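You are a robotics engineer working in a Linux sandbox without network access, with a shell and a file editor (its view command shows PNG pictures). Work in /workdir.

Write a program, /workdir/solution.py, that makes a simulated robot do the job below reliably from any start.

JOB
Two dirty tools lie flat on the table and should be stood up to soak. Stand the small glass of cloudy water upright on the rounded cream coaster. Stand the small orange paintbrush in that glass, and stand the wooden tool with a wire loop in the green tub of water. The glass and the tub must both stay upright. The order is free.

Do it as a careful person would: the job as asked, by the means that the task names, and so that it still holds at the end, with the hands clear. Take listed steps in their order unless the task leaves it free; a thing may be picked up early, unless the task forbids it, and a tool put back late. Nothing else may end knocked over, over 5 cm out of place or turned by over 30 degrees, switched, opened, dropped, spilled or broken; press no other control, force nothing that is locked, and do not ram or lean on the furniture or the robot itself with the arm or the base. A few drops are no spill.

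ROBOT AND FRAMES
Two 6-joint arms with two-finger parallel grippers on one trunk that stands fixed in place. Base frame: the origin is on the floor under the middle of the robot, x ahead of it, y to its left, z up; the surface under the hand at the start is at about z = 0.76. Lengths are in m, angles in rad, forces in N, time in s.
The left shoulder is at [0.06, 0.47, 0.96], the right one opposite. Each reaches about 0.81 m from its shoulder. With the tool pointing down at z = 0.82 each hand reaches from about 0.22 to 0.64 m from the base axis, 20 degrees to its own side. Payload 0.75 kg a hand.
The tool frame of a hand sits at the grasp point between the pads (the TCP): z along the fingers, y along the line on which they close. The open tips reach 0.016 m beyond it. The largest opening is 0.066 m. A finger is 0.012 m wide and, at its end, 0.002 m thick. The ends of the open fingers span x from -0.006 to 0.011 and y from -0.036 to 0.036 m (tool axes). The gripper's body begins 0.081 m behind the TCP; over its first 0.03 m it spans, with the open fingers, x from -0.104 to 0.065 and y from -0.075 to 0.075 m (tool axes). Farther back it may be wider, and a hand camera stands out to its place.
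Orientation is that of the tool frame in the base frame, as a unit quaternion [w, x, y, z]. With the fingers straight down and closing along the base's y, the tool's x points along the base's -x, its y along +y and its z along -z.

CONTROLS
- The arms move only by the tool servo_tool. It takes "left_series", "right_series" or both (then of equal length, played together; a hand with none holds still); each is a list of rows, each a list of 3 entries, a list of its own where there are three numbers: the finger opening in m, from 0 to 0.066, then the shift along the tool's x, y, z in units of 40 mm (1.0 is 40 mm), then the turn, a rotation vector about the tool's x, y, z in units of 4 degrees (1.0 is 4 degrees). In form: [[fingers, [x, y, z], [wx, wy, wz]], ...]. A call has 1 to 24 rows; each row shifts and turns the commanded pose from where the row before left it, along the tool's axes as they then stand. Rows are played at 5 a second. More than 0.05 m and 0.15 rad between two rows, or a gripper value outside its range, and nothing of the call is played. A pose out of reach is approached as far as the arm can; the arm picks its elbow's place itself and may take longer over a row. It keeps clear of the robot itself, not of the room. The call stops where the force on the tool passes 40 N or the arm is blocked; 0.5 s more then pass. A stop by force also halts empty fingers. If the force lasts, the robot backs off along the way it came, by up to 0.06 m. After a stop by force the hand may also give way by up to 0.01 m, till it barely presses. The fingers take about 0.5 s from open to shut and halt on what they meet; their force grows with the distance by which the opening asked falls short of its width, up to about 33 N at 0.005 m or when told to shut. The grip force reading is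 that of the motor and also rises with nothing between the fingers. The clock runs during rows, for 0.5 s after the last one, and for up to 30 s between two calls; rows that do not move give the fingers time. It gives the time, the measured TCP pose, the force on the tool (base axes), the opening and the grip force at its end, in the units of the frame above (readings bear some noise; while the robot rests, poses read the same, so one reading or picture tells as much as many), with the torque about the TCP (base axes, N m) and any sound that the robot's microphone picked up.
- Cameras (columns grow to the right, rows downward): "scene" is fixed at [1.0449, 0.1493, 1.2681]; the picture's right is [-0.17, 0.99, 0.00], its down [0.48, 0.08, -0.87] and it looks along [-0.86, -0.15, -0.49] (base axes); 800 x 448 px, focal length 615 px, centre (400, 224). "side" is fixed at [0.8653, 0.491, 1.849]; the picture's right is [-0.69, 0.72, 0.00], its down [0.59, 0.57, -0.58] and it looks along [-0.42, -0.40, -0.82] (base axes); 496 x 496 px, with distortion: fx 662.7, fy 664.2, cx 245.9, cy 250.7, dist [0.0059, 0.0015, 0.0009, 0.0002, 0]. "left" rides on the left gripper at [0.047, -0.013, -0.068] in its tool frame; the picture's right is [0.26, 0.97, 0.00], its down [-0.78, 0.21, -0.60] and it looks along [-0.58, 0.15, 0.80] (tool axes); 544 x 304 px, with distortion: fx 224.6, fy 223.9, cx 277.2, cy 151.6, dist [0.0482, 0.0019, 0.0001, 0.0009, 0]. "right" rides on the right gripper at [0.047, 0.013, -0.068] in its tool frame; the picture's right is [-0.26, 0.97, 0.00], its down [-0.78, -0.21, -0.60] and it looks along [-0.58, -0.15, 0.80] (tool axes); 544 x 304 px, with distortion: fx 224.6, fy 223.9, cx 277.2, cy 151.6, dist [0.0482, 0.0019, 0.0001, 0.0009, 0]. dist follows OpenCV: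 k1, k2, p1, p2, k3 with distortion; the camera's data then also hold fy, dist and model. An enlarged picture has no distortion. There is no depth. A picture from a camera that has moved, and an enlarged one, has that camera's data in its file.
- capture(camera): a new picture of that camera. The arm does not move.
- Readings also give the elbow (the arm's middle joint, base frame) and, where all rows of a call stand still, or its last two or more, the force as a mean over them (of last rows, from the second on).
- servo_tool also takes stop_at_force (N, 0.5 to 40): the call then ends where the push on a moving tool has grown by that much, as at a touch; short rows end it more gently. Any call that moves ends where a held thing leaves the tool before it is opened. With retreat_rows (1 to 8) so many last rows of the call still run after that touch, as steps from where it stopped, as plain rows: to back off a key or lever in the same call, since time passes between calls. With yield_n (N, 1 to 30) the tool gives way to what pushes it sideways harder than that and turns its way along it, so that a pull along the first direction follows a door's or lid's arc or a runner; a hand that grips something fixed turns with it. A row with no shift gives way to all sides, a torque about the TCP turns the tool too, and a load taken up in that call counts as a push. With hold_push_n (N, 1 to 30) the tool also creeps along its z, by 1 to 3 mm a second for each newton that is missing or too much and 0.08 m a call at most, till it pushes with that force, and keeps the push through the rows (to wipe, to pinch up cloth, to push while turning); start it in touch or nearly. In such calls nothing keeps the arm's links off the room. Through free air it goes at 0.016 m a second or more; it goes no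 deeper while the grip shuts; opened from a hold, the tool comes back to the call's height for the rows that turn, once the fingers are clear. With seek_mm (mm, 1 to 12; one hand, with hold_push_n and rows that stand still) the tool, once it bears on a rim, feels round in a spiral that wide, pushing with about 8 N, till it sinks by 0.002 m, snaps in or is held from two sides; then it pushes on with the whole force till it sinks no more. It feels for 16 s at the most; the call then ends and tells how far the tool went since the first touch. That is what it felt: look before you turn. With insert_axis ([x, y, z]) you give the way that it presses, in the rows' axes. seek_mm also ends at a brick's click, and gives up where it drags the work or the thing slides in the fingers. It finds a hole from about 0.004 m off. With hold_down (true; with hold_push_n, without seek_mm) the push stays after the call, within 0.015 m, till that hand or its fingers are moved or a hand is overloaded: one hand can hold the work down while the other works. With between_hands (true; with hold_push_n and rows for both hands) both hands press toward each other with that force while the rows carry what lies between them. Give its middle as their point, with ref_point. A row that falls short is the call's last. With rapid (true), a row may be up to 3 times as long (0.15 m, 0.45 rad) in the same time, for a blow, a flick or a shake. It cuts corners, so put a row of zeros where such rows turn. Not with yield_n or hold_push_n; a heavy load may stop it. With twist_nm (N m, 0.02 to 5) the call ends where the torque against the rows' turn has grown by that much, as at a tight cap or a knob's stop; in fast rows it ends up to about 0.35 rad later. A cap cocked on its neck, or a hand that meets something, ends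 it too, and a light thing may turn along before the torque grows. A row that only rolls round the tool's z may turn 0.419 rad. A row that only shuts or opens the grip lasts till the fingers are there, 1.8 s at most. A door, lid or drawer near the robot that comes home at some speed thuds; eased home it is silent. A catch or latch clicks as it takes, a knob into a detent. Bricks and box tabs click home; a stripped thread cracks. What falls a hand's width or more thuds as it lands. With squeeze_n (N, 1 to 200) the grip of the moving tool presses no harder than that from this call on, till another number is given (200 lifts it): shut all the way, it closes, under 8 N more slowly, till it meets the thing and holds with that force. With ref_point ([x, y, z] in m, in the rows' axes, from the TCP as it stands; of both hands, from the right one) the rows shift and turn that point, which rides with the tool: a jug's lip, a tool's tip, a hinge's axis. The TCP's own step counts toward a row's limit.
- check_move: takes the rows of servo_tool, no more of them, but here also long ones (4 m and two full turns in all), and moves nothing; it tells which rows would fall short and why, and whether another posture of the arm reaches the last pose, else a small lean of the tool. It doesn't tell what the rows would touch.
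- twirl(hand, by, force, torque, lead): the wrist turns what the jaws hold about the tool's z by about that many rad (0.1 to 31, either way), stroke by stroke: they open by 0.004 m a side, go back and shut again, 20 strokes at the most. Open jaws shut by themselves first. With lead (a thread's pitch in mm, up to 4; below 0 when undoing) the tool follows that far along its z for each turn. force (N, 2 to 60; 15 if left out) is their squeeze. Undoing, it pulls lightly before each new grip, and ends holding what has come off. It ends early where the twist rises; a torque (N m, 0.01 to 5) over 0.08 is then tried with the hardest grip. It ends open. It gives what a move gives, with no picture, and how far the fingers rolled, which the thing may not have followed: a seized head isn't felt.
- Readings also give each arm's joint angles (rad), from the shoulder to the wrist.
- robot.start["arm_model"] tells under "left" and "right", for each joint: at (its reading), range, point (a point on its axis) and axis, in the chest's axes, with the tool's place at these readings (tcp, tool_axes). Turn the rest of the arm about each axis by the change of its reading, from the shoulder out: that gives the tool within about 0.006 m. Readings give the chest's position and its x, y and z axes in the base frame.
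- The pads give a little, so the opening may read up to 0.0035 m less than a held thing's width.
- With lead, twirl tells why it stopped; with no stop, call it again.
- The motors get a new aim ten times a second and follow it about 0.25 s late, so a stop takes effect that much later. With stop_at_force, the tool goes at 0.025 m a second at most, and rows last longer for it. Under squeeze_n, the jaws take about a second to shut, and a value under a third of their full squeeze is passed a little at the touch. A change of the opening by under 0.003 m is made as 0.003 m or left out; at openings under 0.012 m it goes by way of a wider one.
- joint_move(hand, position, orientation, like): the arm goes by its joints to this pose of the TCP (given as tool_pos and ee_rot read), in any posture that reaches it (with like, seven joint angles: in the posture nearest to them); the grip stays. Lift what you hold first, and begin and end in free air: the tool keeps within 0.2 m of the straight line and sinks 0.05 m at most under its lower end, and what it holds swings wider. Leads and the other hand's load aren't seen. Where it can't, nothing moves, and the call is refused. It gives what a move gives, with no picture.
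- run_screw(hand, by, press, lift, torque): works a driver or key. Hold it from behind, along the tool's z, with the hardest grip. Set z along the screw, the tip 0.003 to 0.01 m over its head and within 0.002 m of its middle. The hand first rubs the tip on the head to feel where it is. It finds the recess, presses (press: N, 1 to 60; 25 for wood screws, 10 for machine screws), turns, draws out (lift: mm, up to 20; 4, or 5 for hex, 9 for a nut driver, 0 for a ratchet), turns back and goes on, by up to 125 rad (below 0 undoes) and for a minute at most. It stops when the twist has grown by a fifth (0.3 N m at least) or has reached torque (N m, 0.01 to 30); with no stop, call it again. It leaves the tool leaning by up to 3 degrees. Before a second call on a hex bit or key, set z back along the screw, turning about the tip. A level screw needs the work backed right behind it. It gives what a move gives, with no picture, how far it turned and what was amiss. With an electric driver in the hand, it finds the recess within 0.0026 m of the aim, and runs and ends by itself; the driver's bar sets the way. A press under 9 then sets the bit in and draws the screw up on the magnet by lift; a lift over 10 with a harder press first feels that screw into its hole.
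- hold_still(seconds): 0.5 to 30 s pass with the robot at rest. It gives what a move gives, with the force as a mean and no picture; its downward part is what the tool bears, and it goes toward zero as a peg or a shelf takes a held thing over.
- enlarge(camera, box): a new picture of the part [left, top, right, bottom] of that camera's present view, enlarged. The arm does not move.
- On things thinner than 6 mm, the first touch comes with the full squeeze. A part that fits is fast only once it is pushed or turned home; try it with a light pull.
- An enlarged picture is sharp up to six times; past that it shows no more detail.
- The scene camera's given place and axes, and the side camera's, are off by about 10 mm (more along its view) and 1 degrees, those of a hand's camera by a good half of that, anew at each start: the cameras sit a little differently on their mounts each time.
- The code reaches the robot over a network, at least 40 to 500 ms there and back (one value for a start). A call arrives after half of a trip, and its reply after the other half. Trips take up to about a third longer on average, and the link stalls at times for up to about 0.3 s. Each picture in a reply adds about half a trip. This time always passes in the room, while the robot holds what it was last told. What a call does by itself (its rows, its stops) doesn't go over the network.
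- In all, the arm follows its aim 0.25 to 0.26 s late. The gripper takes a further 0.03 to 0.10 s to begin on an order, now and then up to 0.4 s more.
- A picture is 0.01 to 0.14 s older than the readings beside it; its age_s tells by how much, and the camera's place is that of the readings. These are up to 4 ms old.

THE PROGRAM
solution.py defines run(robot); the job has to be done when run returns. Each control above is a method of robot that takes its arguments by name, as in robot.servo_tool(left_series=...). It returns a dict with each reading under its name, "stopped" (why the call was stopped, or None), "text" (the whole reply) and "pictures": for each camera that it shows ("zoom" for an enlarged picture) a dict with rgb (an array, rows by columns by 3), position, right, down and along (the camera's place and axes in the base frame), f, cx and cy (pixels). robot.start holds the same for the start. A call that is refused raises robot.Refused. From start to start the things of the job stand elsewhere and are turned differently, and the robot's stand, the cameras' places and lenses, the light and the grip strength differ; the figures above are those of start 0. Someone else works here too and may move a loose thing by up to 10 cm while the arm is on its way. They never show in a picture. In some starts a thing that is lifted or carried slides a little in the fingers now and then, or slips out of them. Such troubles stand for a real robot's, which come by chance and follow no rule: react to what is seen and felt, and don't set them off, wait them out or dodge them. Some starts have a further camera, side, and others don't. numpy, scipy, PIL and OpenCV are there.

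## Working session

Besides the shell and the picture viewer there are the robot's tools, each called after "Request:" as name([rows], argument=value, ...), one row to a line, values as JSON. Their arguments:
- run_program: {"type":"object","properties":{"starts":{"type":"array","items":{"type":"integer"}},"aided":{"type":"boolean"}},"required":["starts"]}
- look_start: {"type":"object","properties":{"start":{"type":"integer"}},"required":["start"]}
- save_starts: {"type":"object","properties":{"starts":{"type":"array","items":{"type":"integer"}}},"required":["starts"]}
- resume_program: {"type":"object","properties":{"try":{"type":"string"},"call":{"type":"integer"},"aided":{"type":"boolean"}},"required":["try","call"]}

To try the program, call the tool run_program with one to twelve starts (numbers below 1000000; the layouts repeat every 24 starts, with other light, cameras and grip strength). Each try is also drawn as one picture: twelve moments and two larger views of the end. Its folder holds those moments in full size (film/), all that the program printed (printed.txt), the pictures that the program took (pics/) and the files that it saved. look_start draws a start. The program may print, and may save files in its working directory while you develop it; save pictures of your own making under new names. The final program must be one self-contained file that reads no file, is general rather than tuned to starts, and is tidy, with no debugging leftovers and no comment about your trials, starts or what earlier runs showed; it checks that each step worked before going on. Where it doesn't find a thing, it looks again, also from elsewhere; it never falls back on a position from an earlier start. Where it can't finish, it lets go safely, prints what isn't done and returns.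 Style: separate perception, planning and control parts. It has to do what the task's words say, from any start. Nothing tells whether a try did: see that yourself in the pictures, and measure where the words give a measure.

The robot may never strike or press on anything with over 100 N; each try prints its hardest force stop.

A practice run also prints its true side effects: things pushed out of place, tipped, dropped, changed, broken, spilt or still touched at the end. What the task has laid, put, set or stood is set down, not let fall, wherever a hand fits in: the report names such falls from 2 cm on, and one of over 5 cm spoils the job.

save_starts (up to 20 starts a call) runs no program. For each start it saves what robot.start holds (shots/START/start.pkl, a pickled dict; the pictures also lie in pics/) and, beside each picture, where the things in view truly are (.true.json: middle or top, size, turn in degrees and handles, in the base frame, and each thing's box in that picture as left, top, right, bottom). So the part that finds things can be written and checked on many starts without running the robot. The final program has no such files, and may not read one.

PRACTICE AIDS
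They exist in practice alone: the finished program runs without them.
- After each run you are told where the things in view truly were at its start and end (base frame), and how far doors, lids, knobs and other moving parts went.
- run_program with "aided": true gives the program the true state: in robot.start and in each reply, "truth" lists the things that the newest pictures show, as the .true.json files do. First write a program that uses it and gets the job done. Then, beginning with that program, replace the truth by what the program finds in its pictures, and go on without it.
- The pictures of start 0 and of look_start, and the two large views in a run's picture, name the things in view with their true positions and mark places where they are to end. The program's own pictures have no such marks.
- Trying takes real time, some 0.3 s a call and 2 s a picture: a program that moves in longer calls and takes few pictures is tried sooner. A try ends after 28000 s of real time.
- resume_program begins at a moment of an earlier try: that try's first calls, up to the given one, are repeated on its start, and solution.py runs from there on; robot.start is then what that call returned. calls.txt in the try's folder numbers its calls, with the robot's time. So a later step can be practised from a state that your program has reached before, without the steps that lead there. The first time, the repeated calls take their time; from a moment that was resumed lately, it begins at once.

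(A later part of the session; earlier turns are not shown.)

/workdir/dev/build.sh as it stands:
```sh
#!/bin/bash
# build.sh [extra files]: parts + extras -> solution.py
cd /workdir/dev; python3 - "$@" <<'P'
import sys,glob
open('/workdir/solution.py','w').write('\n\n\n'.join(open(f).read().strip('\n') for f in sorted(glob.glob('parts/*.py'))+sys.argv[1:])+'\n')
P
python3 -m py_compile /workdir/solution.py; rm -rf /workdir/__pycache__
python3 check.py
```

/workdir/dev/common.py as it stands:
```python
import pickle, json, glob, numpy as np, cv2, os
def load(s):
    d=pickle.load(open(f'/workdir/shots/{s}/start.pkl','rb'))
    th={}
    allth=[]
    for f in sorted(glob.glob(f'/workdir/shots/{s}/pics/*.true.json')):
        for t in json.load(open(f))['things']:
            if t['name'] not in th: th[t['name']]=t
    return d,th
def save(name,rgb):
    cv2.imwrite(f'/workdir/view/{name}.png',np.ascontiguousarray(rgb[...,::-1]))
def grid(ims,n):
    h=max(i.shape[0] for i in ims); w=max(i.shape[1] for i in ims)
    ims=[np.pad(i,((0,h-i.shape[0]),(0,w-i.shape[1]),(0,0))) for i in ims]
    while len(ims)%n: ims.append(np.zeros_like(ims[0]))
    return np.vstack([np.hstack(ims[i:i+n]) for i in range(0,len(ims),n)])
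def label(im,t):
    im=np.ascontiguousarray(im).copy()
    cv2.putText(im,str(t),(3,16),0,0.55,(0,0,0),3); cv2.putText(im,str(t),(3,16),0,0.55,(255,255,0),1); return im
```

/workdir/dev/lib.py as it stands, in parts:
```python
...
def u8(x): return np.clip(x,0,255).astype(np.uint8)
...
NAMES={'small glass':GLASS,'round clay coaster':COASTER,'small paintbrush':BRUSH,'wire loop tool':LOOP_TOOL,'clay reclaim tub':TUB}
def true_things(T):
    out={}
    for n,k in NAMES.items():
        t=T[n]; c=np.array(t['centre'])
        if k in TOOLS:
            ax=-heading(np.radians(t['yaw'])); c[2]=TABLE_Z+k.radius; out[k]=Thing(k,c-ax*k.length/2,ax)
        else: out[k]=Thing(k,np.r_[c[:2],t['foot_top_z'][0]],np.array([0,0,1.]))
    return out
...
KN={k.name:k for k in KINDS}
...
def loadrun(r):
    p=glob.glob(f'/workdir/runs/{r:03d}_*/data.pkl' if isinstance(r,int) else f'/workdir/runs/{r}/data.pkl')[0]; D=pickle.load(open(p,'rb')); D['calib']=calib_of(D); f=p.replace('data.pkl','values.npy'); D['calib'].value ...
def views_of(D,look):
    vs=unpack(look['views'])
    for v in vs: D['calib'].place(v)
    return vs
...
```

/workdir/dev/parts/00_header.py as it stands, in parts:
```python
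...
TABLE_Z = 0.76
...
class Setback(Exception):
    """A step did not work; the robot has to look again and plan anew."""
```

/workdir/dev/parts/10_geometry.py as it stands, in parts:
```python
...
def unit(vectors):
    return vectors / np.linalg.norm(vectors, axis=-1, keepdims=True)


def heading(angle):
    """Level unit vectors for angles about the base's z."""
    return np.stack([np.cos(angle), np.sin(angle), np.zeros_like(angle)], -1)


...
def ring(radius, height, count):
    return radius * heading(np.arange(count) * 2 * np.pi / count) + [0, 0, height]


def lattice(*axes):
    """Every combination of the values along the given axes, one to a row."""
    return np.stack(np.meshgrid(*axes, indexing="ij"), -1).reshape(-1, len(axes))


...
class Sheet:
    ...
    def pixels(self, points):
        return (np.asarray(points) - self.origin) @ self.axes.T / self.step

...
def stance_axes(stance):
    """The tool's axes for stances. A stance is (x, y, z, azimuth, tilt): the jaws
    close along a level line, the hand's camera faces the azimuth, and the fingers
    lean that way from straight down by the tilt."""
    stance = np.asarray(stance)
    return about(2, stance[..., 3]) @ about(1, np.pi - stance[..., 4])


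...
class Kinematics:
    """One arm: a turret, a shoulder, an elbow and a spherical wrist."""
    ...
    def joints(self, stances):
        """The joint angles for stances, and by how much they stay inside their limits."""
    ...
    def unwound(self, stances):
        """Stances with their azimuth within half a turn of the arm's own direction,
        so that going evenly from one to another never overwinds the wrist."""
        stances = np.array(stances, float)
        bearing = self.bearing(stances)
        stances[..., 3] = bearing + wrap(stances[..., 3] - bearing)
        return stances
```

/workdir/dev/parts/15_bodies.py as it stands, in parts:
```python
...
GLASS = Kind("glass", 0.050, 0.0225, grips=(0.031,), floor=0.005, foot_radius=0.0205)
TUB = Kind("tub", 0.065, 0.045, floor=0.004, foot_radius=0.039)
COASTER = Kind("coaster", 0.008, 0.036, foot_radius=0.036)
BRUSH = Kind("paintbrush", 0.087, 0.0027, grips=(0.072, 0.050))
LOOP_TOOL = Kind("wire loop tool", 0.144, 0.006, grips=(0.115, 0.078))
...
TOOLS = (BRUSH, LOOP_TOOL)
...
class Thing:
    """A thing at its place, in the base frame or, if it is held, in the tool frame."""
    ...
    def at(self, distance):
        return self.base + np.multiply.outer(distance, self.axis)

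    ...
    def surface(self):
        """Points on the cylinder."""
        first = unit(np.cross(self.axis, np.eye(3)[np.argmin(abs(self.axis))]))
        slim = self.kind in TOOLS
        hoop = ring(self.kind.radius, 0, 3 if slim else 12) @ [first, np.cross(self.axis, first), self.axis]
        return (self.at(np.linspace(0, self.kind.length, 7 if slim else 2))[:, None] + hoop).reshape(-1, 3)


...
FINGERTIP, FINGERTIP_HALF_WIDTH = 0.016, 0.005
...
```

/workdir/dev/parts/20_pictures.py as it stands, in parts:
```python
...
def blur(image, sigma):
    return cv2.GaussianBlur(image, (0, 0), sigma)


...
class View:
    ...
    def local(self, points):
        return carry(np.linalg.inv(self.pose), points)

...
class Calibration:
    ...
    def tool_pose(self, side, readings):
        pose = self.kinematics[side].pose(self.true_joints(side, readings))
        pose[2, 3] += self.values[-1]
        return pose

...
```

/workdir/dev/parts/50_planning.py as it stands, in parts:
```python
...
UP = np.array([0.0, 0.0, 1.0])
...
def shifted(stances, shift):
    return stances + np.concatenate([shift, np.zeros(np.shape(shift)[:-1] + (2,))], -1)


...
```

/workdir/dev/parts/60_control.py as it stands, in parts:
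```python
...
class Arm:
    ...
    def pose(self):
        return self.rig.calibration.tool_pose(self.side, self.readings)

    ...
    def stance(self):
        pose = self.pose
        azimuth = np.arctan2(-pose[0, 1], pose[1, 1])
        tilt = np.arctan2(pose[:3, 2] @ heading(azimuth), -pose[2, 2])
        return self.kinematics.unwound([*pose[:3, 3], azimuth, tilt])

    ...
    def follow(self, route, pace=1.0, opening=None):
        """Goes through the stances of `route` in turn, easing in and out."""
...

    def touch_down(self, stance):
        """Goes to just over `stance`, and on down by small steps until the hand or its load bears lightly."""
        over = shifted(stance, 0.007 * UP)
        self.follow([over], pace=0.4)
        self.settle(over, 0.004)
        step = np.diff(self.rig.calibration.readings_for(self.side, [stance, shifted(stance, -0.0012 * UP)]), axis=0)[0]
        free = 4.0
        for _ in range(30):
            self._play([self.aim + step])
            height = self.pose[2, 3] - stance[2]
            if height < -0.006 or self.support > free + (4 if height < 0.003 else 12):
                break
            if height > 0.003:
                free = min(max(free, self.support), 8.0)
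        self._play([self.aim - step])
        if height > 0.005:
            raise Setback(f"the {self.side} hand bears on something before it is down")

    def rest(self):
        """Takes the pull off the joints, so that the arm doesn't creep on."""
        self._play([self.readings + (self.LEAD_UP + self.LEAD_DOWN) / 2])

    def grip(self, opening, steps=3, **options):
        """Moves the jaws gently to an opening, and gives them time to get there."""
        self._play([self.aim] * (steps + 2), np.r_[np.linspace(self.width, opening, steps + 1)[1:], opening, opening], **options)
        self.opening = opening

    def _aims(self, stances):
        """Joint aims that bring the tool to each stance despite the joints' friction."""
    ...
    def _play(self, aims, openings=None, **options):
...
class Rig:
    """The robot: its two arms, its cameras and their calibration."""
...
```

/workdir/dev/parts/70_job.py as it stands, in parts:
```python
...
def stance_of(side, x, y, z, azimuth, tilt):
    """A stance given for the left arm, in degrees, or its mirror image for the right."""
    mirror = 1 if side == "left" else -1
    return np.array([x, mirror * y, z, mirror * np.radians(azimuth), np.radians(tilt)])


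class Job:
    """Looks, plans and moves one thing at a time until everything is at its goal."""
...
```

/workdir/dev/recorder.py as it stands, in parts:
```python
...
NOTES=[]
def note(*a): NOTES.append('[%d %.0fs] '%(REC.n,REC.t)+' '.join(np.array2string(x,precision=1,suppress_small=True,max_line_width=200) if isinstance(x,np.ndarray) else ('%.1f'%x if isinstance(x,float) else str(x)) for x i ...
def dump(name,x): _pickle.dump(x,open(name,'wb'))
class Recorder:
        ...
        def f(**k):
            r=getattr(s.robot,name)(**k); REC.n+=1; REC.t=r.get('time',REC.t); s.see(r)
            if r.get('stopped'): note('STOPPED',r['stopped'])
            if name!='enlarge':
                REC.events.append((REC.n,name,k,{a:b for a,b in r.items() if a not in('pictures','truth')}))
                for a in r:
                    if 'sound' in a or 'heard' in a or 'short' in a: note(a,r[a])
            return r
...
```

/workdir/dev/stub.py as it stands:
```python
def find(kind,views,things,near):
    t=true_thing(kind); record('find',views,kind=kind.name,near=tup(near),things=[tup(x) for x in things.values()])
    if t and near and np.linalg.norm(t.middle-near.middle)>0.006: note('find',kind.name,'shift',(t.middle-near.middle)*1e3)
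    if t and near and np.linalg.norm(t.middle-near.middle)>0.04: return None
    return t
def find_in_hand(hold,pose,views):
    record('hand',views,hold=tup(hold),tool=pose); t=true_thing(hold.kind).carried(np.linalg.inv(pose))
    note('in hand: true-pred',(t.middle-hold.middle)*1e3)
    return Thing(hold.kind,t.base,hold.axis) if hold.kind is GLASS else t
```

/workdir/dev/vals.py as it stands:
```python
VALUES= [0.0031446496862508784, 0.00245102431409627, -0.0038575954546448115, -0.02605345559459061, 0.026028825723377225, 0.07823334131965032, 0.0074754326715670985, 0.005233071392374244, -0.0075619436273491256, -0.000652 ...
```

```bash
cd /workdir/dev; cat >> lib.py <<'E'
def st_of(D,r,side):
    q=np.array(r[side+'_joint angles'])[Kinematics.REAL_JOINTS]; return D['calib'].tool_pose(side,q),q
def show_events(D,side,a,b):
    ev=[e for e in D['events'] if a<=e[0]<=b]; p1=st_of(D,ev[-1][3],side)[0][:3,3]
    for n,name,k,r in ev:
        p,q=st_of(D,r,side); print(n,len(k.get(side+'_series',[])),((p[:3,3]-p1)*1e3).round(1),np.round(r[side+'_ft_force']),round(r[side+'_gripper_width']*1e3,1))
    print(q.round(2))
E
python3 - <<'E'
from lib import *
D=loadrun('012_start7'); show_events(D,'right',122,152); show_events(D,'right',215,229)
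D=loadrun('012_start5'); show_events(D,'right',331,347)
E
```

```text
122 6 [-2.2 -8.5  2.4] [ 1. -1.  5.] 41.3
123 2 [-3.5 -6.4  5.9] [-0. -0. -2.] 41.3
124 1 [-3.1 -5.4  6.8] [ 7. 13. -1.] 41.3
125 1 [-3.3 -5.9  6.1] [-1. -2. -2.] 41.3
126 1 [-2.9 -5.   7. ] [-1. -2. -1.] 41.3
127 1 [-2.7 -4.5  7.1] [-0. -2. -1.] 41.3
128 1 [-2.6 -4.3  7.5] [ -8. -15.  -1.] 41.3
129 1 [-2.4 -3.1  7.9] [ 6. 11.  1.] 41.3
130 1 [-2.5 -3.3  7. ] [ 6. 12.  0.] 41.3
131 1 [-2.3 -3.   7.1] [-2. -2.  1.] 41.3
132 1 [-2.3 -2.9  6.6] [ 6. 10.  1.] 41.3
133 1 [-2.1 -2.5  6.5] [4. 7. 2.] 41.3
134 1 [-1.9 -2.   6.7] [3. 6. 4.] 41.3
135 1 [-1.8 -1.8  6.3] [4. 7. 3.] 41.3
136 1 [-1.9 -1.9  5.7] [3. 9. 3.] 41.3
137 1 [-1.9 -1.9  5.2] [3. 9. 2.] 41.3
138 1 [-1.7 -1.5  5.3] [-0.  0.  3.] 41.3
139 1 [-1.8 -1.6  4.4] [1. 3. 3.] 41.3
140 1 [-1.4 -2.4  1.9] [-10. -20.   2.] 41.3
141 1 [-1.5 -2.6  0.4] [-11. -23.   2.] 41.3
142 1 [-1.5 -2.6  0.4] [ -7. -16.   3.] 41.3
143 1 [-1.5 -2.6  0.4] [ -8. -14.   4.] 41.3
144 1 [-1.2 -1.9  1.1] [ -8. -16.   5.] 41.3
145 1 [-0.9 -1.2  0.2] [2. 2. 4.] 41.3
146 1 [-0.9 -1.2 -0.3] [4. 7. 8.] 41.3
147 1 [-0.2 -0.3 -0.1] [ 8. 14.  8.] 41.3
148 1 [0. 0. 0.] [5. 8. 7.] 41.3
[ 1.12  0.99  0.85 -0.02  0.94  0.15]
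215 1 [  8.2 -35.   42.5] [ 1. -0. -4.] 36.0
220 2 [  8.9 -37.4  42.2] [1. 3. 3.] 36.0
221 10 [ 3.4 -1.2  2.2] [-6. -7.  6.] 36.0
222 1 [ 3.1 -0.5  1.5] [-6. -6.  7.] 36.0
223 1 [ 3.  -0.6  0.3] [-6. -6.  6.] 36.0
224 1 [ 3.4 -0.1 -0.3] [-5. -7.  8.] 36.0
225 1 [ 3.4 -0.1 -0.3] [ -8. -11.  13.] 36.4
226 1 [ 3.4 -0.1 -0.3] [ -6. -10.  16.] 36.9
227 1 [ 3.9 -0.2 -0.6] [ -8. -15.  22.] 37.2
228 1 [ 3.7 -0.2 -0.5] [ -6. -13.  15.] 37.2
229 8 [0. 0. 0.] [-1. -0.  1.] 25.0
[ 0.72  0.45  2.27  1.54  0.61 -2.42]
331 1 [-4.2  3.  11.2] [-0. -0.  2.] 29.1
332 1 [-3.8  3.4 11.3] [-1.  0.  3.] 29.1
333 1 [-3.8  3.4 11.3] [-8. -7.  4.] 29.1
334 1 [-3.5  3.7 11.3] [-8. -8.  4.] 29.1
335 1 [-2.7  4.5 11. ] [0. 1. 5.] 29.1
336 1 [-2.4  4.8 11. ] [-0. -1.  5.] 29.1
337 1 [-2.4  4.9  9.9] [-1. -1.  4.] 29.1
338 1 [-2.5  4.8  8.7] [-1. -1.  6.] 29.1
339 1 [-3.3  3.9  4.4] [-16. -14.   4.] 29.1
340 1 [-3.6  3.6  3.2] [-13. -11.   5.] 29.1
341 1 [-3.4  3.8  2.6] [-10. -10.   4.] 29.1
342 1 [-2.5  4.8  2.9] [6. 6. 2.] 29.1
343 1 [-3.1  4.1  1. ] [-10. -10.   5.] 29.1
344 1 [-3.1  4.1  1. ] [-3. -3.  6.] 29.1
345 1 [-2.7  4.5  1.7] [-4. -4.  8.] 29.1
346 1 [-3.   4.3  0.4] [-4. -4.  8.] 29.1
347 8 [0. 0. 0.] [9. 4. 9.] 5.3
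[0.76 1.04 0.82 0.02 1.14 0.27]
```

```bash
cd /workdir/dev; python3 - <<'E'
from lib import *
D=loadrun('012_start5'); open('vals.py','w').write('VALUES=%r\n'%D['calib'].values.round(6).tolist())
s=open('parts/60_control.py').read()
a=s.index('    def touch_down'); b=s.index('    def rest(self)')
s=s[:a]+'''    def touch_down(self, stance, gain=0.6):
        """Goes to just over `stance`, and on down by small steps until the hand or its load bears lightly."""
        self.follow([shifted(stance, 0.008 * UP)], pace=0.4)
        heights, free = [], 4.0
        for _ in range(20):
            now = self.stance
            heights.append(now[2] - stance[2])
            stalled = len(heights) > 3 and heights[-4] - heights[-1] < 0.0004
            if heights[-1] < -0.006 or self.support > free + (4 if heights[-1] < 0.005 else 10) or stalled and heights[-1] < 0.002:
                break
            if heights[-1] > 0.004:
                free = np.clip(self.support, free, 7.0)
            wanted = now + gain * (stance - now)
            wanted[2] = now[2] - 0.0015
            self._play(self._aims([wanted]))
        self.rest()
        self.heights = heights
        if heights[-1] > 0.006:
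            raise Setback(f"the {self.side} hand bears on something before it is down")

'''+s[b:]
open('parts/60_control.py','w').write(s)
E
cat > e6.py <<'E'
def run(robot):
    robot=Recorder(robot); rig=Rig(robot); rig.calibration.values=np.array(VALUES)
    try:
      for side,spots in (('right',[(0.56,-0.13,30,8),(0.53,0.02,45,24),(0.46,-0.17,100,-8),(0.33,-0.16,103,40),(0.33,-0.15,-80,-24)]),('left',[(0.55,0.03,-50,16),(0.56,0.12,-150,-24),(0.33,0.01,-70,0)])):
        arm=rig.arms[side]
        for x,y,az,tilt in spots:
          for gain in (0.5,1.0):
            t=np.radians(tilt); at=rig.kinematics[side].unwound(np.array([x,y,TABLE_Z+FINGERTIP*np.cos(t)+0.005*abs(np.sin(t)),np.radians(az),t]))
            if rig.kinematics[side].joints(at)[1]<0.04: note('skip',x,y); break
            before=shifted(at,-0.06*stance_axes(at)[:,2])
            if gain==0.5: arm.follow([shifted(arm.stance,0.0*UP),np.r_[before[:2],0.93,before[3:]]],opening=0.03)
            arm.follow([before],opening=0.03); arm.rest(); f=[]; rest=arm.rest
            arm.rest=lambda:(f.append(arm.support),f.append((arm.stance-at)[:3]*1e3),rest())
            try: arm.touch_down(at,gain)
            except Setback as e: note(e)
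            del arm.rest
            p=arm.pose[:3,3]; e=(arm.stance-at)[:3]*1e3; fz=arm.support; arm.grip(0.008,steps=6)
            note(side[0],tilt,gain,'h',np.array(arm.heights)*1e3,'f',*f,'rest',e,fz,'drift',(arm.pose[:3,3]-p)*1e3,'w',arm.width*1e3)
            arm.follow([shifted(at,0.03*UP)],pace=0.4)
          arm.follow([np.r_[arm.stance[:2],0.93,arm.stance[3:]]])
        arm.follow([stance_of(side,*Job.HOME)])
    finally: open('notes.txt','w').write('\n'.join(NOTES)+'\n')
E
./build.sh recorder.py stub.py vals.py e6.py
```

```text
unused: ['stance_pose', '_time']
```

Request:
run_program(starts=[5])

```text
start 5: the program ran to its end; ended at 328 s after 189 calls; force stops 0; side effects: none; picture: runs/013_start5/film.png
truly, at the start (base frame, m): small glass middle [0.387, -0.063, 0.785], turned -17.0 degrees; round clay coaster middle [0.292, 0.111, 0.764], turned 13.0 degrees; small paintbrush middle [0.488, -0.05, 0.762], turned -151.0 degrees; wire loop tool middle [0.25, -0.137, 0.766], turned 96.0 degrees; clay reclaim tub middle [0.42, 0.097, 0.793], turned 113.0 degrees; clear plastic film middle [0.338, 0.251, 0.773], its own corners [[0.254, 0.321, 0.76], [0.241, 0.201, 0.76], [0.422, 0.181, 0.76], [0.436, 0.298, 0.76]], 99% lying open; clear parts tray middle [0.336, 0.245, 0.769], turned -90.0 degrees; instruction leaflet middle [0.327, 0.239, 0.76], its own corners [[0.238, 0.297, 0.76], [0.258, 0.159, 0.76], [0.416, 0.182, 0.76], [0.396, 0.32, 0.76]], 100% lying open; lid middle [0.622, 0.259, 0.88], turned -96.0 degrees
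truly, at the end (base frame, m): small glass middle [0.387, -0.063, 0.785], turned -17.0 degrees; round clay coaster middle [0.292, 0.111, 0.764], turned 13.0 degrees; small paintbrush middle [0.488, -0.05, 0.762], turned -151.0 degrees; wire loop tool middle [0.25, -0.137, 0.766], turned 96.0 degrees; clay reclaim tub middle [0.42, 0.096, 0.793], turned 113.0 degrees; used paper towel middle [0.294, 0.447, 0.765], its own corners [[0.246, 0.478, 0.763], [0.291, 0.39, 0.765], [0.342, 0.416, 0.763], [0.297, 0.504, 0.764]], 100% lying open; wheel speed dial middle [0.362, 0.531, 0.799], turned to 0.0 degrees (shut 0.0, open 180.0); wheel head middle [0.358, 0.596, 0.841], turned -90.0 degrees; used paper towel middle [0.284, 0.471, 0.77], its own corners [[0.239, 0.533, 0.769], [0.302, 0.395, 0.768], [0.329, 0.409, 0.771], [0.266, 0.547, 0.771]], 90% lying open; wheel spindle middle [0.358, 0.596, 0.832], turned to -0.0 degrees (shut 0.0, open 360.0); cardboard box middle [0.376, 0.536, 0.801], turned -71.0 degrees; clear plastic film middle [0.338, 0.251, 0.773], its own corners [[0.254, 0.321, 0.76], [0.241, 0.201, 0.76], [0.422, 0.181, 0.76], [0.436, 0.298, 0.76]], 99% lying open; splash pan middle [0.358, 0.596, 0.827], turned -79.0 degrees; vase shaping guide middle [0.316, 0.517, 0.767], turned -90.0 degrees; clear parts tray middle [0.336, 0.245, 0.769], turned -90.0 degrees; bowl shaping guide middle [0.331, 0.532, 0.767], turned -90.0 degrees
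truly, parts that move: wheel speed dial turns from 0 (shut) to 180 (open) degrees: 0 at the start, 0 to 0 on the way, 0 at the end; wheel spindle turns from 0 (shut) to 360 (open) degrees: -0 at the start, -0 to -0 on the way, -0 at the end
```

```bash
cd /workdir/runs; sed -E 's/^\[[0-9]+ [0-9]+s\] //; s/  +/ /g' 013*/notes.txt | cut -c1-200
```

```text
r 8 0.5 h [ 7.4 2.1 -0. -0.5] f 10.2 [ 1. -0.5 -0.5] rest [ 1.5 -0.2 0.4] 0.2 drift [0.1 0.1 0.6] w 7.3
r 8 1.0 h [ 8.1 5.7 3.3 1. -0.8 -1. -0.6 -0.2] f 3.4 [ 0.6 1.9 -0.2] rest [1.6 3. 2.2] 0.6 drift [0.2 0.1 0. ] w 8.7
skip 0.5 0.0
r -8 0.5 h [ 7.5 7.2 3.9 0.8 -2.2 -2.5] f 12.7 [-0.7 -0.9 -2.5] rest [-1.1 -0.6 -2.3] -0.5 drift [0.3 0.7 0.4] w 7.3
r -8 1.0 h [ 9. 6.2 2.6 0.6 0.6 -0.1 -1.5 -2.1 -2.1 -1.9 -1.8] f 6.3 [-0. 1.2 -1.8] rest [ 0.8 2.4 -0.9] -1.1 drift [-0.6 0.6 0.2] w 8.1
r 40 0.5 h [10.1 9.7 8.5 7.2 6.2 4.6 2.5 1.5 1.7 1.9 1.5] f 8.7 [2.5 1.3 1.5] rest [2.7 1.5 1.6] 0.2 drift [0.2 0.9 0.3] w 9.0
r 40 1.0 h [10.5 8.3 7.4 7.1 7. 4.4 4.9 3.8 2.6 2.3 1.7 2.1 1.8 2.1 1.9] f 8.7 [1.3 0.8 1.9] rest [0.7 1.3 1.9] -1.8 drift [0.2 0. 0.1] w 8.7
r -24 0.5 h [ 9.6 8.7 6.8 6.6 4.1 2. 0.2 -0.7 -1.2 -1.6 -1.5 -1.7 -1.9] f 9.1 [ 2.2 1.5 -1.9] rest [ 1.8 1.8 -1.7] -0.3 drift [ 1.1 -0.2 0.4] w 9.0
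r -24 1.0 h [ 9.7 8.2 6.8 5.8 4.7 4.5 2.8 2. 1.5 -0.7 -2.1 -1.6] f 10.5 [ 1.9 1.1 -1.6] rest [ 3.4 1.9 -1.2] 0.1 drift [-0. 0.2 0.1] w 7.8
skip 0.6 0.0
l -24 0.5 h [8.3 5.3 1.4 1.5 1.8] f 8.9 [ 1.3 -1. 1.8] rest [ 0.4 -1.7 1.3] 0.9 drift [ 0.3 -0.2 0.9] w 8.1
l -24 1.0 h [9.3 8.4 6.6 2.3 0.8] f 9.2 [-1.2 -2.5 0.8] rest [-1.9 -2.9 0.1] 1.4 drift [ 0.1 -1.7 1.3] w 8.4
l 0 0.5 h [ 9.7 7. 5.2 3.6 2.5 0.9 -1. -1.5] f 9.3 [-0. -0.5 -1.5] rest [ 0.3 -1.1 -1. ] -0.8 drift [-0. 0.4 -0. ] w 8.7
l 0 1.0 h [ 9.8 5.2 5.5 3.6 2.2 2.2 0.9 -0.2 -2. -1.2 -1.2 -2. ] f -0.8 [ 0. -1.3 -2. ] rest [ 0.1 -1.1 -1. ] -0.9 drift [ 0.8 -0.6 1.1] w 7.3
```

```bash
cd /workdir/dev; python3 - <<'E'
s=open('parts/60_control.py').read()
s=s.replace("def touch_down(self, stance, gain=0.6):","def touch_down(self, stance):").replace("wanted = now + gain * (stance - now)","wanted = (now + stance) / 2").replace("        self.heights = heights\n","")
open('parts/60_control.py','w').write(s)
E
cat >> lib.py <<'E'
RUNS=['008_start3','010_start0','010_start1','010_start2','010_start4']+['012_start%d'%i for i in(5,7,8,12,13,20)]
E
cat > b2.py <<'E'
from lib import *
S={}
def samp(v,P,L):
    p=v.pixels(P); ok=(v.local(P)[:,2]>0.03)&(p>1).all(1)&(p<np.array(v.image.shape[1::-1])-2).all(1); p=np.round(p[ok]).astype(int); p=p[v.clear[p[:,1],p[:,0]]]; return L[p[:,1],p[:,0]]
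for r in RUNS:
    D=loadrun(r); vs=views_of(D,D['looks'][0]); T=true_things(D['looks'][0]['truth']); G=lattice(np.arange(0.28,0.62,0.004),np.arange(-0.2,0.1,0.004),[TABLE_Z])
    g={}
    Ls=[np.log(blur(v.image,0.8)+6) for v in vs]
    for v,L in zip(vs,Ls):
        x=samp(v,G,L)
        if len(x)>300: g.setdefault(v.camera,[]).append(np.median(x-x.mean(1,keepdims=True),0))
    print(r,{c[:2]:(np.mean(x,0)[[0,2]].round(2).tolist(),float(np.std(x,0).max().round(3))) for c,x in g.items()})
    for v,L in zip(vs,Ls):
        x=samp(v,G,L)
        if len(x)<300: continue
        L=L-np.mean(g[v.camera],0)-np.median(x.mean(1)); eye=v.pose[:3,3]
        def add(n,P): S.setdefault(n,[]).append(samp(v,P,L))
        add('granite',G[::7])
        t=T[TUB]; d=unit((eye-t.base)*[1,1,0]); a=np.arctan2(d[1],d[0])+np.linspace(-0.8,0.8,9)
        add('tub',np.r_[t.at(0.052)-0.043*heading(a),t.at(0.045)+0.043*heading(a)])
        add('coaster',T[COASTER].at(0.008)+ring(0.015,0,12)); t=T[GLASS]; add('liquid',t.at(0.035)+ring(0.008,0,12))
        d=unit((eye-t.base)*[1,1,0]); a=np.arctan2(d[1],d[0])+np.linspace(-0.6,0.6,9)
        if (eye-t.base)[2]<1.5*np.linalg.norm((eye-t.base)[:2]): add('body',t.at(0.018)+0.021*heading(a))
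        for k,n,rg in((LOOP_TOOL,'wood',(0.045,0.135)),(BRUSH,'orange',(0.048,0.08))):
            t=T[k]; side=np.cross(UP,t.axis); c=[samp(v,t.at(np.linspace(*rg,16))+o*side,L) for o in np.arange(-0.004,0.0041,0.0005)]
            c=[x for x in c if len(x)==16]
            if c: S.setdefault(n,[]).append(max(c,key=lambda x:(x[:,0]-x[:,1]).mean()-(x.std(0).mean())))
S={k:np.concatenate(x) for k,x in S.items()}; pickle.dump(S,open('mat.pkl','wb'))
im=np.zeros((700,900,3),np.uint8); col=dict(granite=(110,110,110),tub=(0,255,0),coaster=(255,255,255),liquid=(0,200,255),body=(200,0,255),wood=(255,200,0),orange=(255,60,0))
for k,x in S.items():
    u,w,l=x[:,0]-x[:,1],x[:,1]-x[:,2],x.mean(1); print(k,len(x),[np.percentile(z,[2,16,50,84,98]).round(2).tolist() for z in(u,w,l)])
    for a,b in zip(u,w):
        c,r=int(250+a*600),int(480-b*600)
        if 0<=c<900 and 0<=r<700: im[r,c]=col[k]
save('b2',im)
E
python3 b2.py
```

```text
008_start3 {'sc': ([0.14000000059604645, -0.20000000298023224], 0.0), 'si': ([0.12999999523162842, -0.18000000715255737], 0.0), 'le': ([0.12999999523162842, -0.18000000715255737], 0.020999999716877937), 'ri': ([0.15000000596046448, -0.20000000298023224], 0.00800000037997961)}
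010_start0 {'sc': ([0.17000000178813934, -0.23000000417232513], 0.0), 'si': ([0.1899999976158142, -0.23000000417232513], 0.0), 'le': ([0.1599999964237213, -0.20999999344348907], 0.02199999988079071), 'ri': ([0.1599999964237213, -0.20999999344348907], 0.013000000268220901)}
010_start1 {'sc': ([0.18000000715255737, -0.25], 0.0), 'si': ([0.25, -0.2800000011920929], 0.0), 'le': ([0.17000000178813934, -0.23000000417232513], 0.014999999664723873), 'ri': ([0.17000000178813934, -0.2199999988079071], 0.014000000432133675)}
010_start2 {'sc': ([0.1899999976158142, -0.25999999046325684], 0.0), 'si': ([0.20000000298023224, -0.27000001072883606], 0.0), 'le': ([0.1599999964237213, -0.23000000417232513], 0.01600000075995922), 'ri': ([0.1899999976158142, -0.25], 0.010999999940395355)}
010_start4 {'sc': ([0.14000000059604645, -0.20999999344348907], 0.0), 'si': ([0.1599999964237213, -0.2199999988079071], 0.0), 'le': ([0.1599999964237213, -0.20000000298023224], 0.014999999664723873), 'ri': ([0.10999999940395355, -0.17000000178813934], 0.009999999776482582)}
012_start5 {'sc': ([0.1599999964237213, -0.23999999463558197], 0.0), 'si': ([0.15000000596046448, -0.2199999988079071], 0.0), 'le': ([0.12999999523162842, -0.20999999344348907], 0.017000000923871994), 'ri': ([0.17000000178813934, -0.23000000417232513], 0.009999999776482582)}
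012_start7 {'sc': ([0.15000000596046448, -0.20999999344348907], 0.0), 'si': ([0.15000000596046448, -0.20999999344348907], 0.0), 'le': ([0.11999999731779099, -0.17000000178813934], 0.017999999225139618), 'ri': ([0.1599999964237213, -0.20999999344348907], 0.010999999940395355)}
012_start8 {'sc': ([0.17000000178813934, -0.23999999463558197], 0.0), 'si': ([0.15000000596046448, -0.2199999988079071], 0.0), 'le': ([0.15000000596046448, -0.20999999344348907], 0.019999999552965164), 'ri': ([0.14000000059604645, -0.20000000298023224], 0.014999999664723873)}
012_start12 {'sc': ([0.15000000596046448, -0.20999999344348907], 0.0), 'si': ([0.1599999964237213, -0.20999999344348907], 0.0), 'le': ([0.18000000715255737, -0.23999999463558197], 0.019999999552965164), 'ri': ([0.1599999964237213, -0.20999999344348907], 0.014000000432133675)}
012_start13 {'sc': ([0.17000000178813934, -0.23000000417232513], 0.0), 'si': ([0.11999999731779099, -0.18000000715255737], 0.0), 'le': ([0.14000000059604645, -0.1899999976158142], 0.017000000923871994), 'ri': ([0.15000000596046448, -0.20000000298023224], 0.014999999664723873)}
012_start20 {'sc': ([0.20000000298023224, -0.2800000011920929], 0.0), 'si': ([0.1899999976158142, -0.25999999046325684], 0.0), 'le': ([0.14000000059604645, -0.20000000298023224], 0.014999999664723873), 'ri': ([0.20000000298023224, -0.25], 0.010999999940395355)}
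granite 105293 [[-0.17, -0.05, 0.0, 0.05, 0.21], [-0.19, -0.09, 0.0, 0.1, 0.24], [-1.01, -0.37, -0.0, 0.23, 0.46]]
tub 1997 [[-0.23, -0.21, -0.15, -0.1, -0.04], [-0.04, 0.09, 0.13, 0.18, 0.21], [-0.8, -0.62, -0.43, -0.21, -0.04]]
coaster 1315 [[-0.16, -0.11, -0.09, -0.05, -0.02], [-0.26, -0.22, -0.17, -0.12, -0.08], [0.13, 0.33, 0.44, 0.5, 0.62]]
liquid 1394 [[-0.15, -0.1, -0.09, -0.06, -0.05], [-0.26, -0.22, -0.18, -0.13, -0.09], [0.15, 0.3, 0.4, 0.49, 0.59]]
body 659 [[-0.05, -0.02, -0.0, 0.01, 0.03], [-0.07, -0.03, 0.0, 0.03, 0.06], [-0.34, -0.27, -0.2, -0.13, -0.04]]
wood 1280 [[0.11, 0.15, 0.18, 0.22, 0.26], [0.11, 0.17, 0.23, 0.28, 0.33], [-0.7, -0.43, -0.2, 0.04, 0.17]]
orange 1680 [[0.14, 0.32, 0.44, 0.56, 0.65], [0.14, 0.28, 0.48, 0.74, 1.22], [-0.98, -0.54, -0.27, -0.05, 0.13]]
```

View /workdir/view/b2.png

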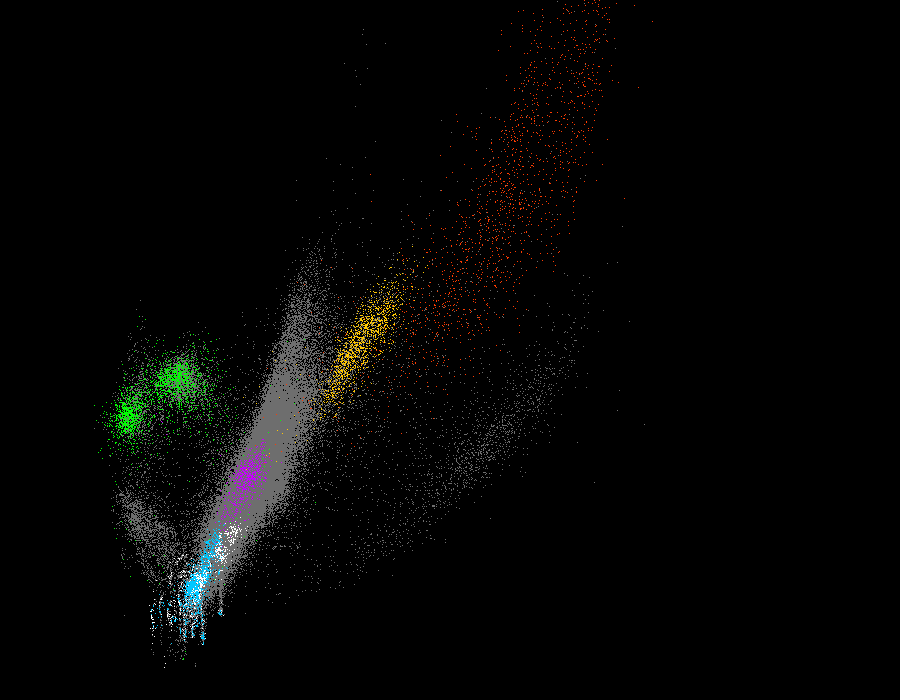

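```bash
cd /workdir/dev; cat >> lib.py <<'E'
def true_thing(truth,kind):
    t=[truth.get(n) for n,k in NAMES.items() if k is kind][0]; c=np.array(t['centre'])
    if kind in TOOLS:
        el=np.radians(np.arange(0,90,0.25)); ext=np.ptp(t['foot_top_z']); w=t['size'][2]; tilt=np.radians(t['tilt'] if t['tilt']<=90 else 180-t['tilt'])
        roll=np.arccos(np.clip(np.cos(tilt)/np.cos(el),0,1)); model=kind.length*np.sin(el)+(w*np.cos(roll)+t['size'][1]*np.sin(roll))*np.cos(el)
        up=np.sin(el[np.argmin(abs(model-ext)+1e3*(el>tilt+0.01))]); up=0 if up<0.03 else up
        ax=-heading(np.radians(t['yaw']))*np.sqrt(1-up*up)+up*UP
        if not up and c[2]<TABLE_Z+kind.radius+0.002: c[2]=TABLE_Z+kind.radius
        return Thing(kind,c-ax*kind.length/2,ax)
    return Thing(kind,np.r_[c[:2],t['foot_top_z'][0]],UP)
def crop(v,th,size=170,image=None,k=1.0):
    p=v.pixels(th.middle); L=v.local(th.middle); s=v.lens[0,0]/max(L[2],0.02); r=k*max(th.kind.length*0.62,th.kind.radius*1.9)*s; h=size/2
    M=np.array([[h/r,0,h-p[0]*h/r],[0,h/r,h-p[1]*h/r]])
    return label(cv2.warpAffine(u8(v.image if image is None else image),M,(size,size),flags=cv2.INTER_AREA),'%s %d'%(v.camera[:2],s))
def kind_of(l): return KN[l['kind'] if 'kind' in l else l['hold'][0]]
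E
cat > b3.py <<'E'
from lib import *
rows=[]
for r in ('012_start8','012_start13'):
    D=loadrun(r); col=[]
    def pick(f,i=0): return [l for l in D['looks'] if f(l)][i]
    for l in (pick(lambda l:l['what']=='find' and l['kind']=='glass',1),pick(lambda l:l['what']=='hand' and kind_of(l) is GLASS,-1),pick(lambda l:l['what']=='find' and l['kind']=='glass' and l['truth']['small glass']['centre'][2]>0.79),
              pick(lambda l:l['what']=='hand' and kind_of(l) is BRUSH,-1),pick(lambda l:l['what']=='hand' and kind_of(l) is LOOP_TOOL,-1),pick(lambda l:l['what']=='find' and l['kind']=='paintbrush' and l['truth']['small paintbrush']['centre'][2]>0.79)):
        vs=views_of(D,l); th=true_thing(l['truth'],kind_of(l)); ims=[crop(v,th) for v in vs][:4]
        col.append(np.hstack(ims+[np.zeros((170,170,3),np.uint8)]*(4-len(ims))))
    rows.append(np.vstack(col))
save('b3',np.hstack(rows))
E
python3 b3.py
```

```text
(no output)
```

View /workdir/view/b3.png

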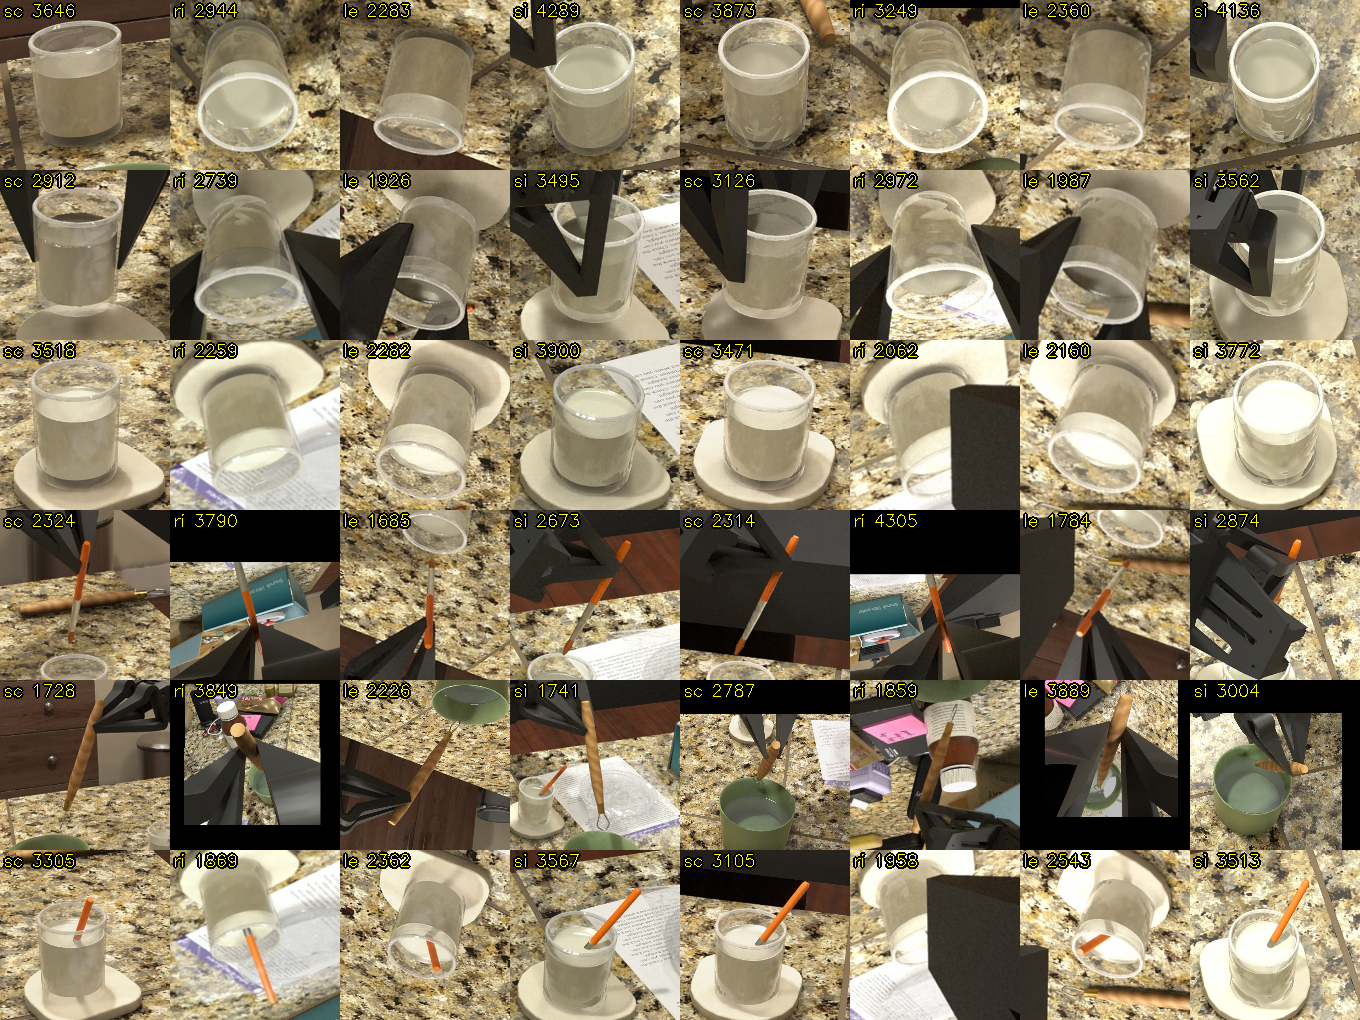

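```bash
cd /workdir/dev; cat > parts/30_evidence.py <<'E'
# =============================================================================
# Perception: what each pixel looks like
# =============================================================================

def ramp(values, zero, one):
    return np.clip((values - zero) / (one - zero), 0, 1)


def tints_of(views):
    """The table's colour as each camera renders it, as logarithms."""
    middle = lattice(np.arange(0.28, 0.62, 0.005), np.arange(-0.2, 0.1, 0.005), [TABLE_Z])
    samples = {}
    for view in views:
        spots = view.pixels(middle)
        samples.setdefault(view.camera, []).append(sample(blur(view.image, 0.8), spots)[sample(view.clear, spots) > 0.99])
    logs = {camera: np.log(np.concatenate(colours) + 6) for camera, colours in samples.items()}
    return {camera: np.median(log - log.mean(1, keepdims=True), 0) for camera, log in logs.items() if len(log)}


def sample(image, spots):
    """An image's values at pixel positions; zero outside it."""
    flat = np.clip(spots, -9, 3e4).astype(np.float32).reshape(-1, 2)
    rows = np.resize(flat, (len(flat) // 1000 + 1, 1000, 2))
    values = cv2.remap(image.astype(np.float32, copy=False), rows, None, cv2.INTER_LINEAR)
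    return values.reshape(-1, *image.shape[2:])[:len(flat)].reshape(spots.shape[:-1] + image.shape[2:])


def materials_in(view, tint):
    """For each material, how much every pixel looks like it, from 0 to 1. Colours are
    judged against the table's own, so that light and colour cast drop out."""
    millimetre = max(view.detail / 1000, 1.0)
    colours = blur(view.image, 0.5 * millimetre)
    logs = np.log(colours + 6) - tint
    yellow = logs[..., 1] - logs[..., 2]
    red = logs[..., 0] - logs[..., 1] - 0.4 * yellow
    light = logs.mean(2)
    slope = np.hypot(*np.gradient(light)) * millimetre
    lit = ramp(colours.max(2), 45, 70)
    plain = lit * ramp(abs(red), 0.09, 0.05)
    smooth = plain * ramp(blur(slope, 0.8 * millimetre), 0.05, 0.02)
    width = 2 * int(2 * millimetre) + 1
    ridge = cv2.morphologyEx(light, cv2.MORPH_TOPHAT, cv2.getStructuringElement(cv2.MORPH_ELLIPSE, (width, width)))
    pale = plain * ramp(yellow, -0.02, -0.12)
    return {"green": ramp(red, -0.07, -0.14) * ramp(yellow, -0.15, -0.05),
            "wood": ramp(red, 0.03, 0.07) * ramp(red, 0.24, 0.17) * ramp(yellow - red, -0.06, 0.03),
            "orange": ramp(red, 0.08, 0.18) * ramp(yellow - 0.5 * red, -0.02, 0.12) * ramp(colours.max(2), 45, 70),
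            "brass": ramp(yellow, 0.15, 0.4) * ramp(abs(red + 0.05), 0.12, 0.06),
            "smooth": smooth, "cream": smooth * ramp(yellow, -0.02, -0.1), "gleam": pale * ramp(ridge, 0.0, 0.15)}
E
cat >> lib.py <<'E'
TABLE=Job.TABLE
def set_detail(v,points):
    L=v.local(points); p=v.pixels(points); ok=(L[:,2]>0.02)&(p>0).all(1)&(p<v.image.shape[1::-1]).all(1)
    v.detail=v.lens[0,0]/np.median(L[ok,2] if ok.any() else abs(L[:,2]))
def tints(D):
    if 'tints' not in D: D['tints']=tints_of(views_of(D,D['looks'][0]))
    return D['tints']
E
cat > b4.py <<'E'
from lib import *
rows=[]
r=sys.argv[1] if (sys:=__import__('sys')).argv[1:] else '012_start8'
D=loadrun(r); col=[]
def pick(f,i=0): return [l for l in D['looks'] if f(l)][i]
for l in (pick(lambda l:l['what']=='find' and l['kind']=='glass',0),pick(lambda l:l['what']=='hand' and kind_of(l) is GLASS,-1),pick(lambda l:l['what']=='find' and l['kind']=='glass' and l['truth']['small glass']['centre'][2]>0.79),
          pick(lambda l:l['what']=='hand' and kind_of(l) is BRUSH,-1),pick(lambda l:l['what']=='hand' and kind_of(l) is LOOP_TOOL,-1),pick(lambda l:l['what']=='find' and l['kind']=='wire loop tool',1)):
    vs=views_of(D,l); k=kind_of(l); th=true_thing(l['truth'],k); ims=[]; wide=len(vs)>4
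    if wide: vs=[v for v in vs if sample(v.clear,v.pixels(th.middle))>0.9][:4]
    for v in vs:
        set_detail(v,TABLE if wide else th.surface()); M=materials_in(v,tints(D)[v.camera])
        names=('gleam','smooth','cream') if k is GLASS else ('orange','wood','brass')
        ims+=[crop(v,th),crop(v,th,image=255*np.dstack([M[n] for n in names]))]
    col.append(np.hstack(ims+[np.zeros((170,170,3),np.uint8)]*(8-len(ims))))
save('b4',np.vstack(col))
E
python3 b4.py 012_start8
```

```text
(no output)
```

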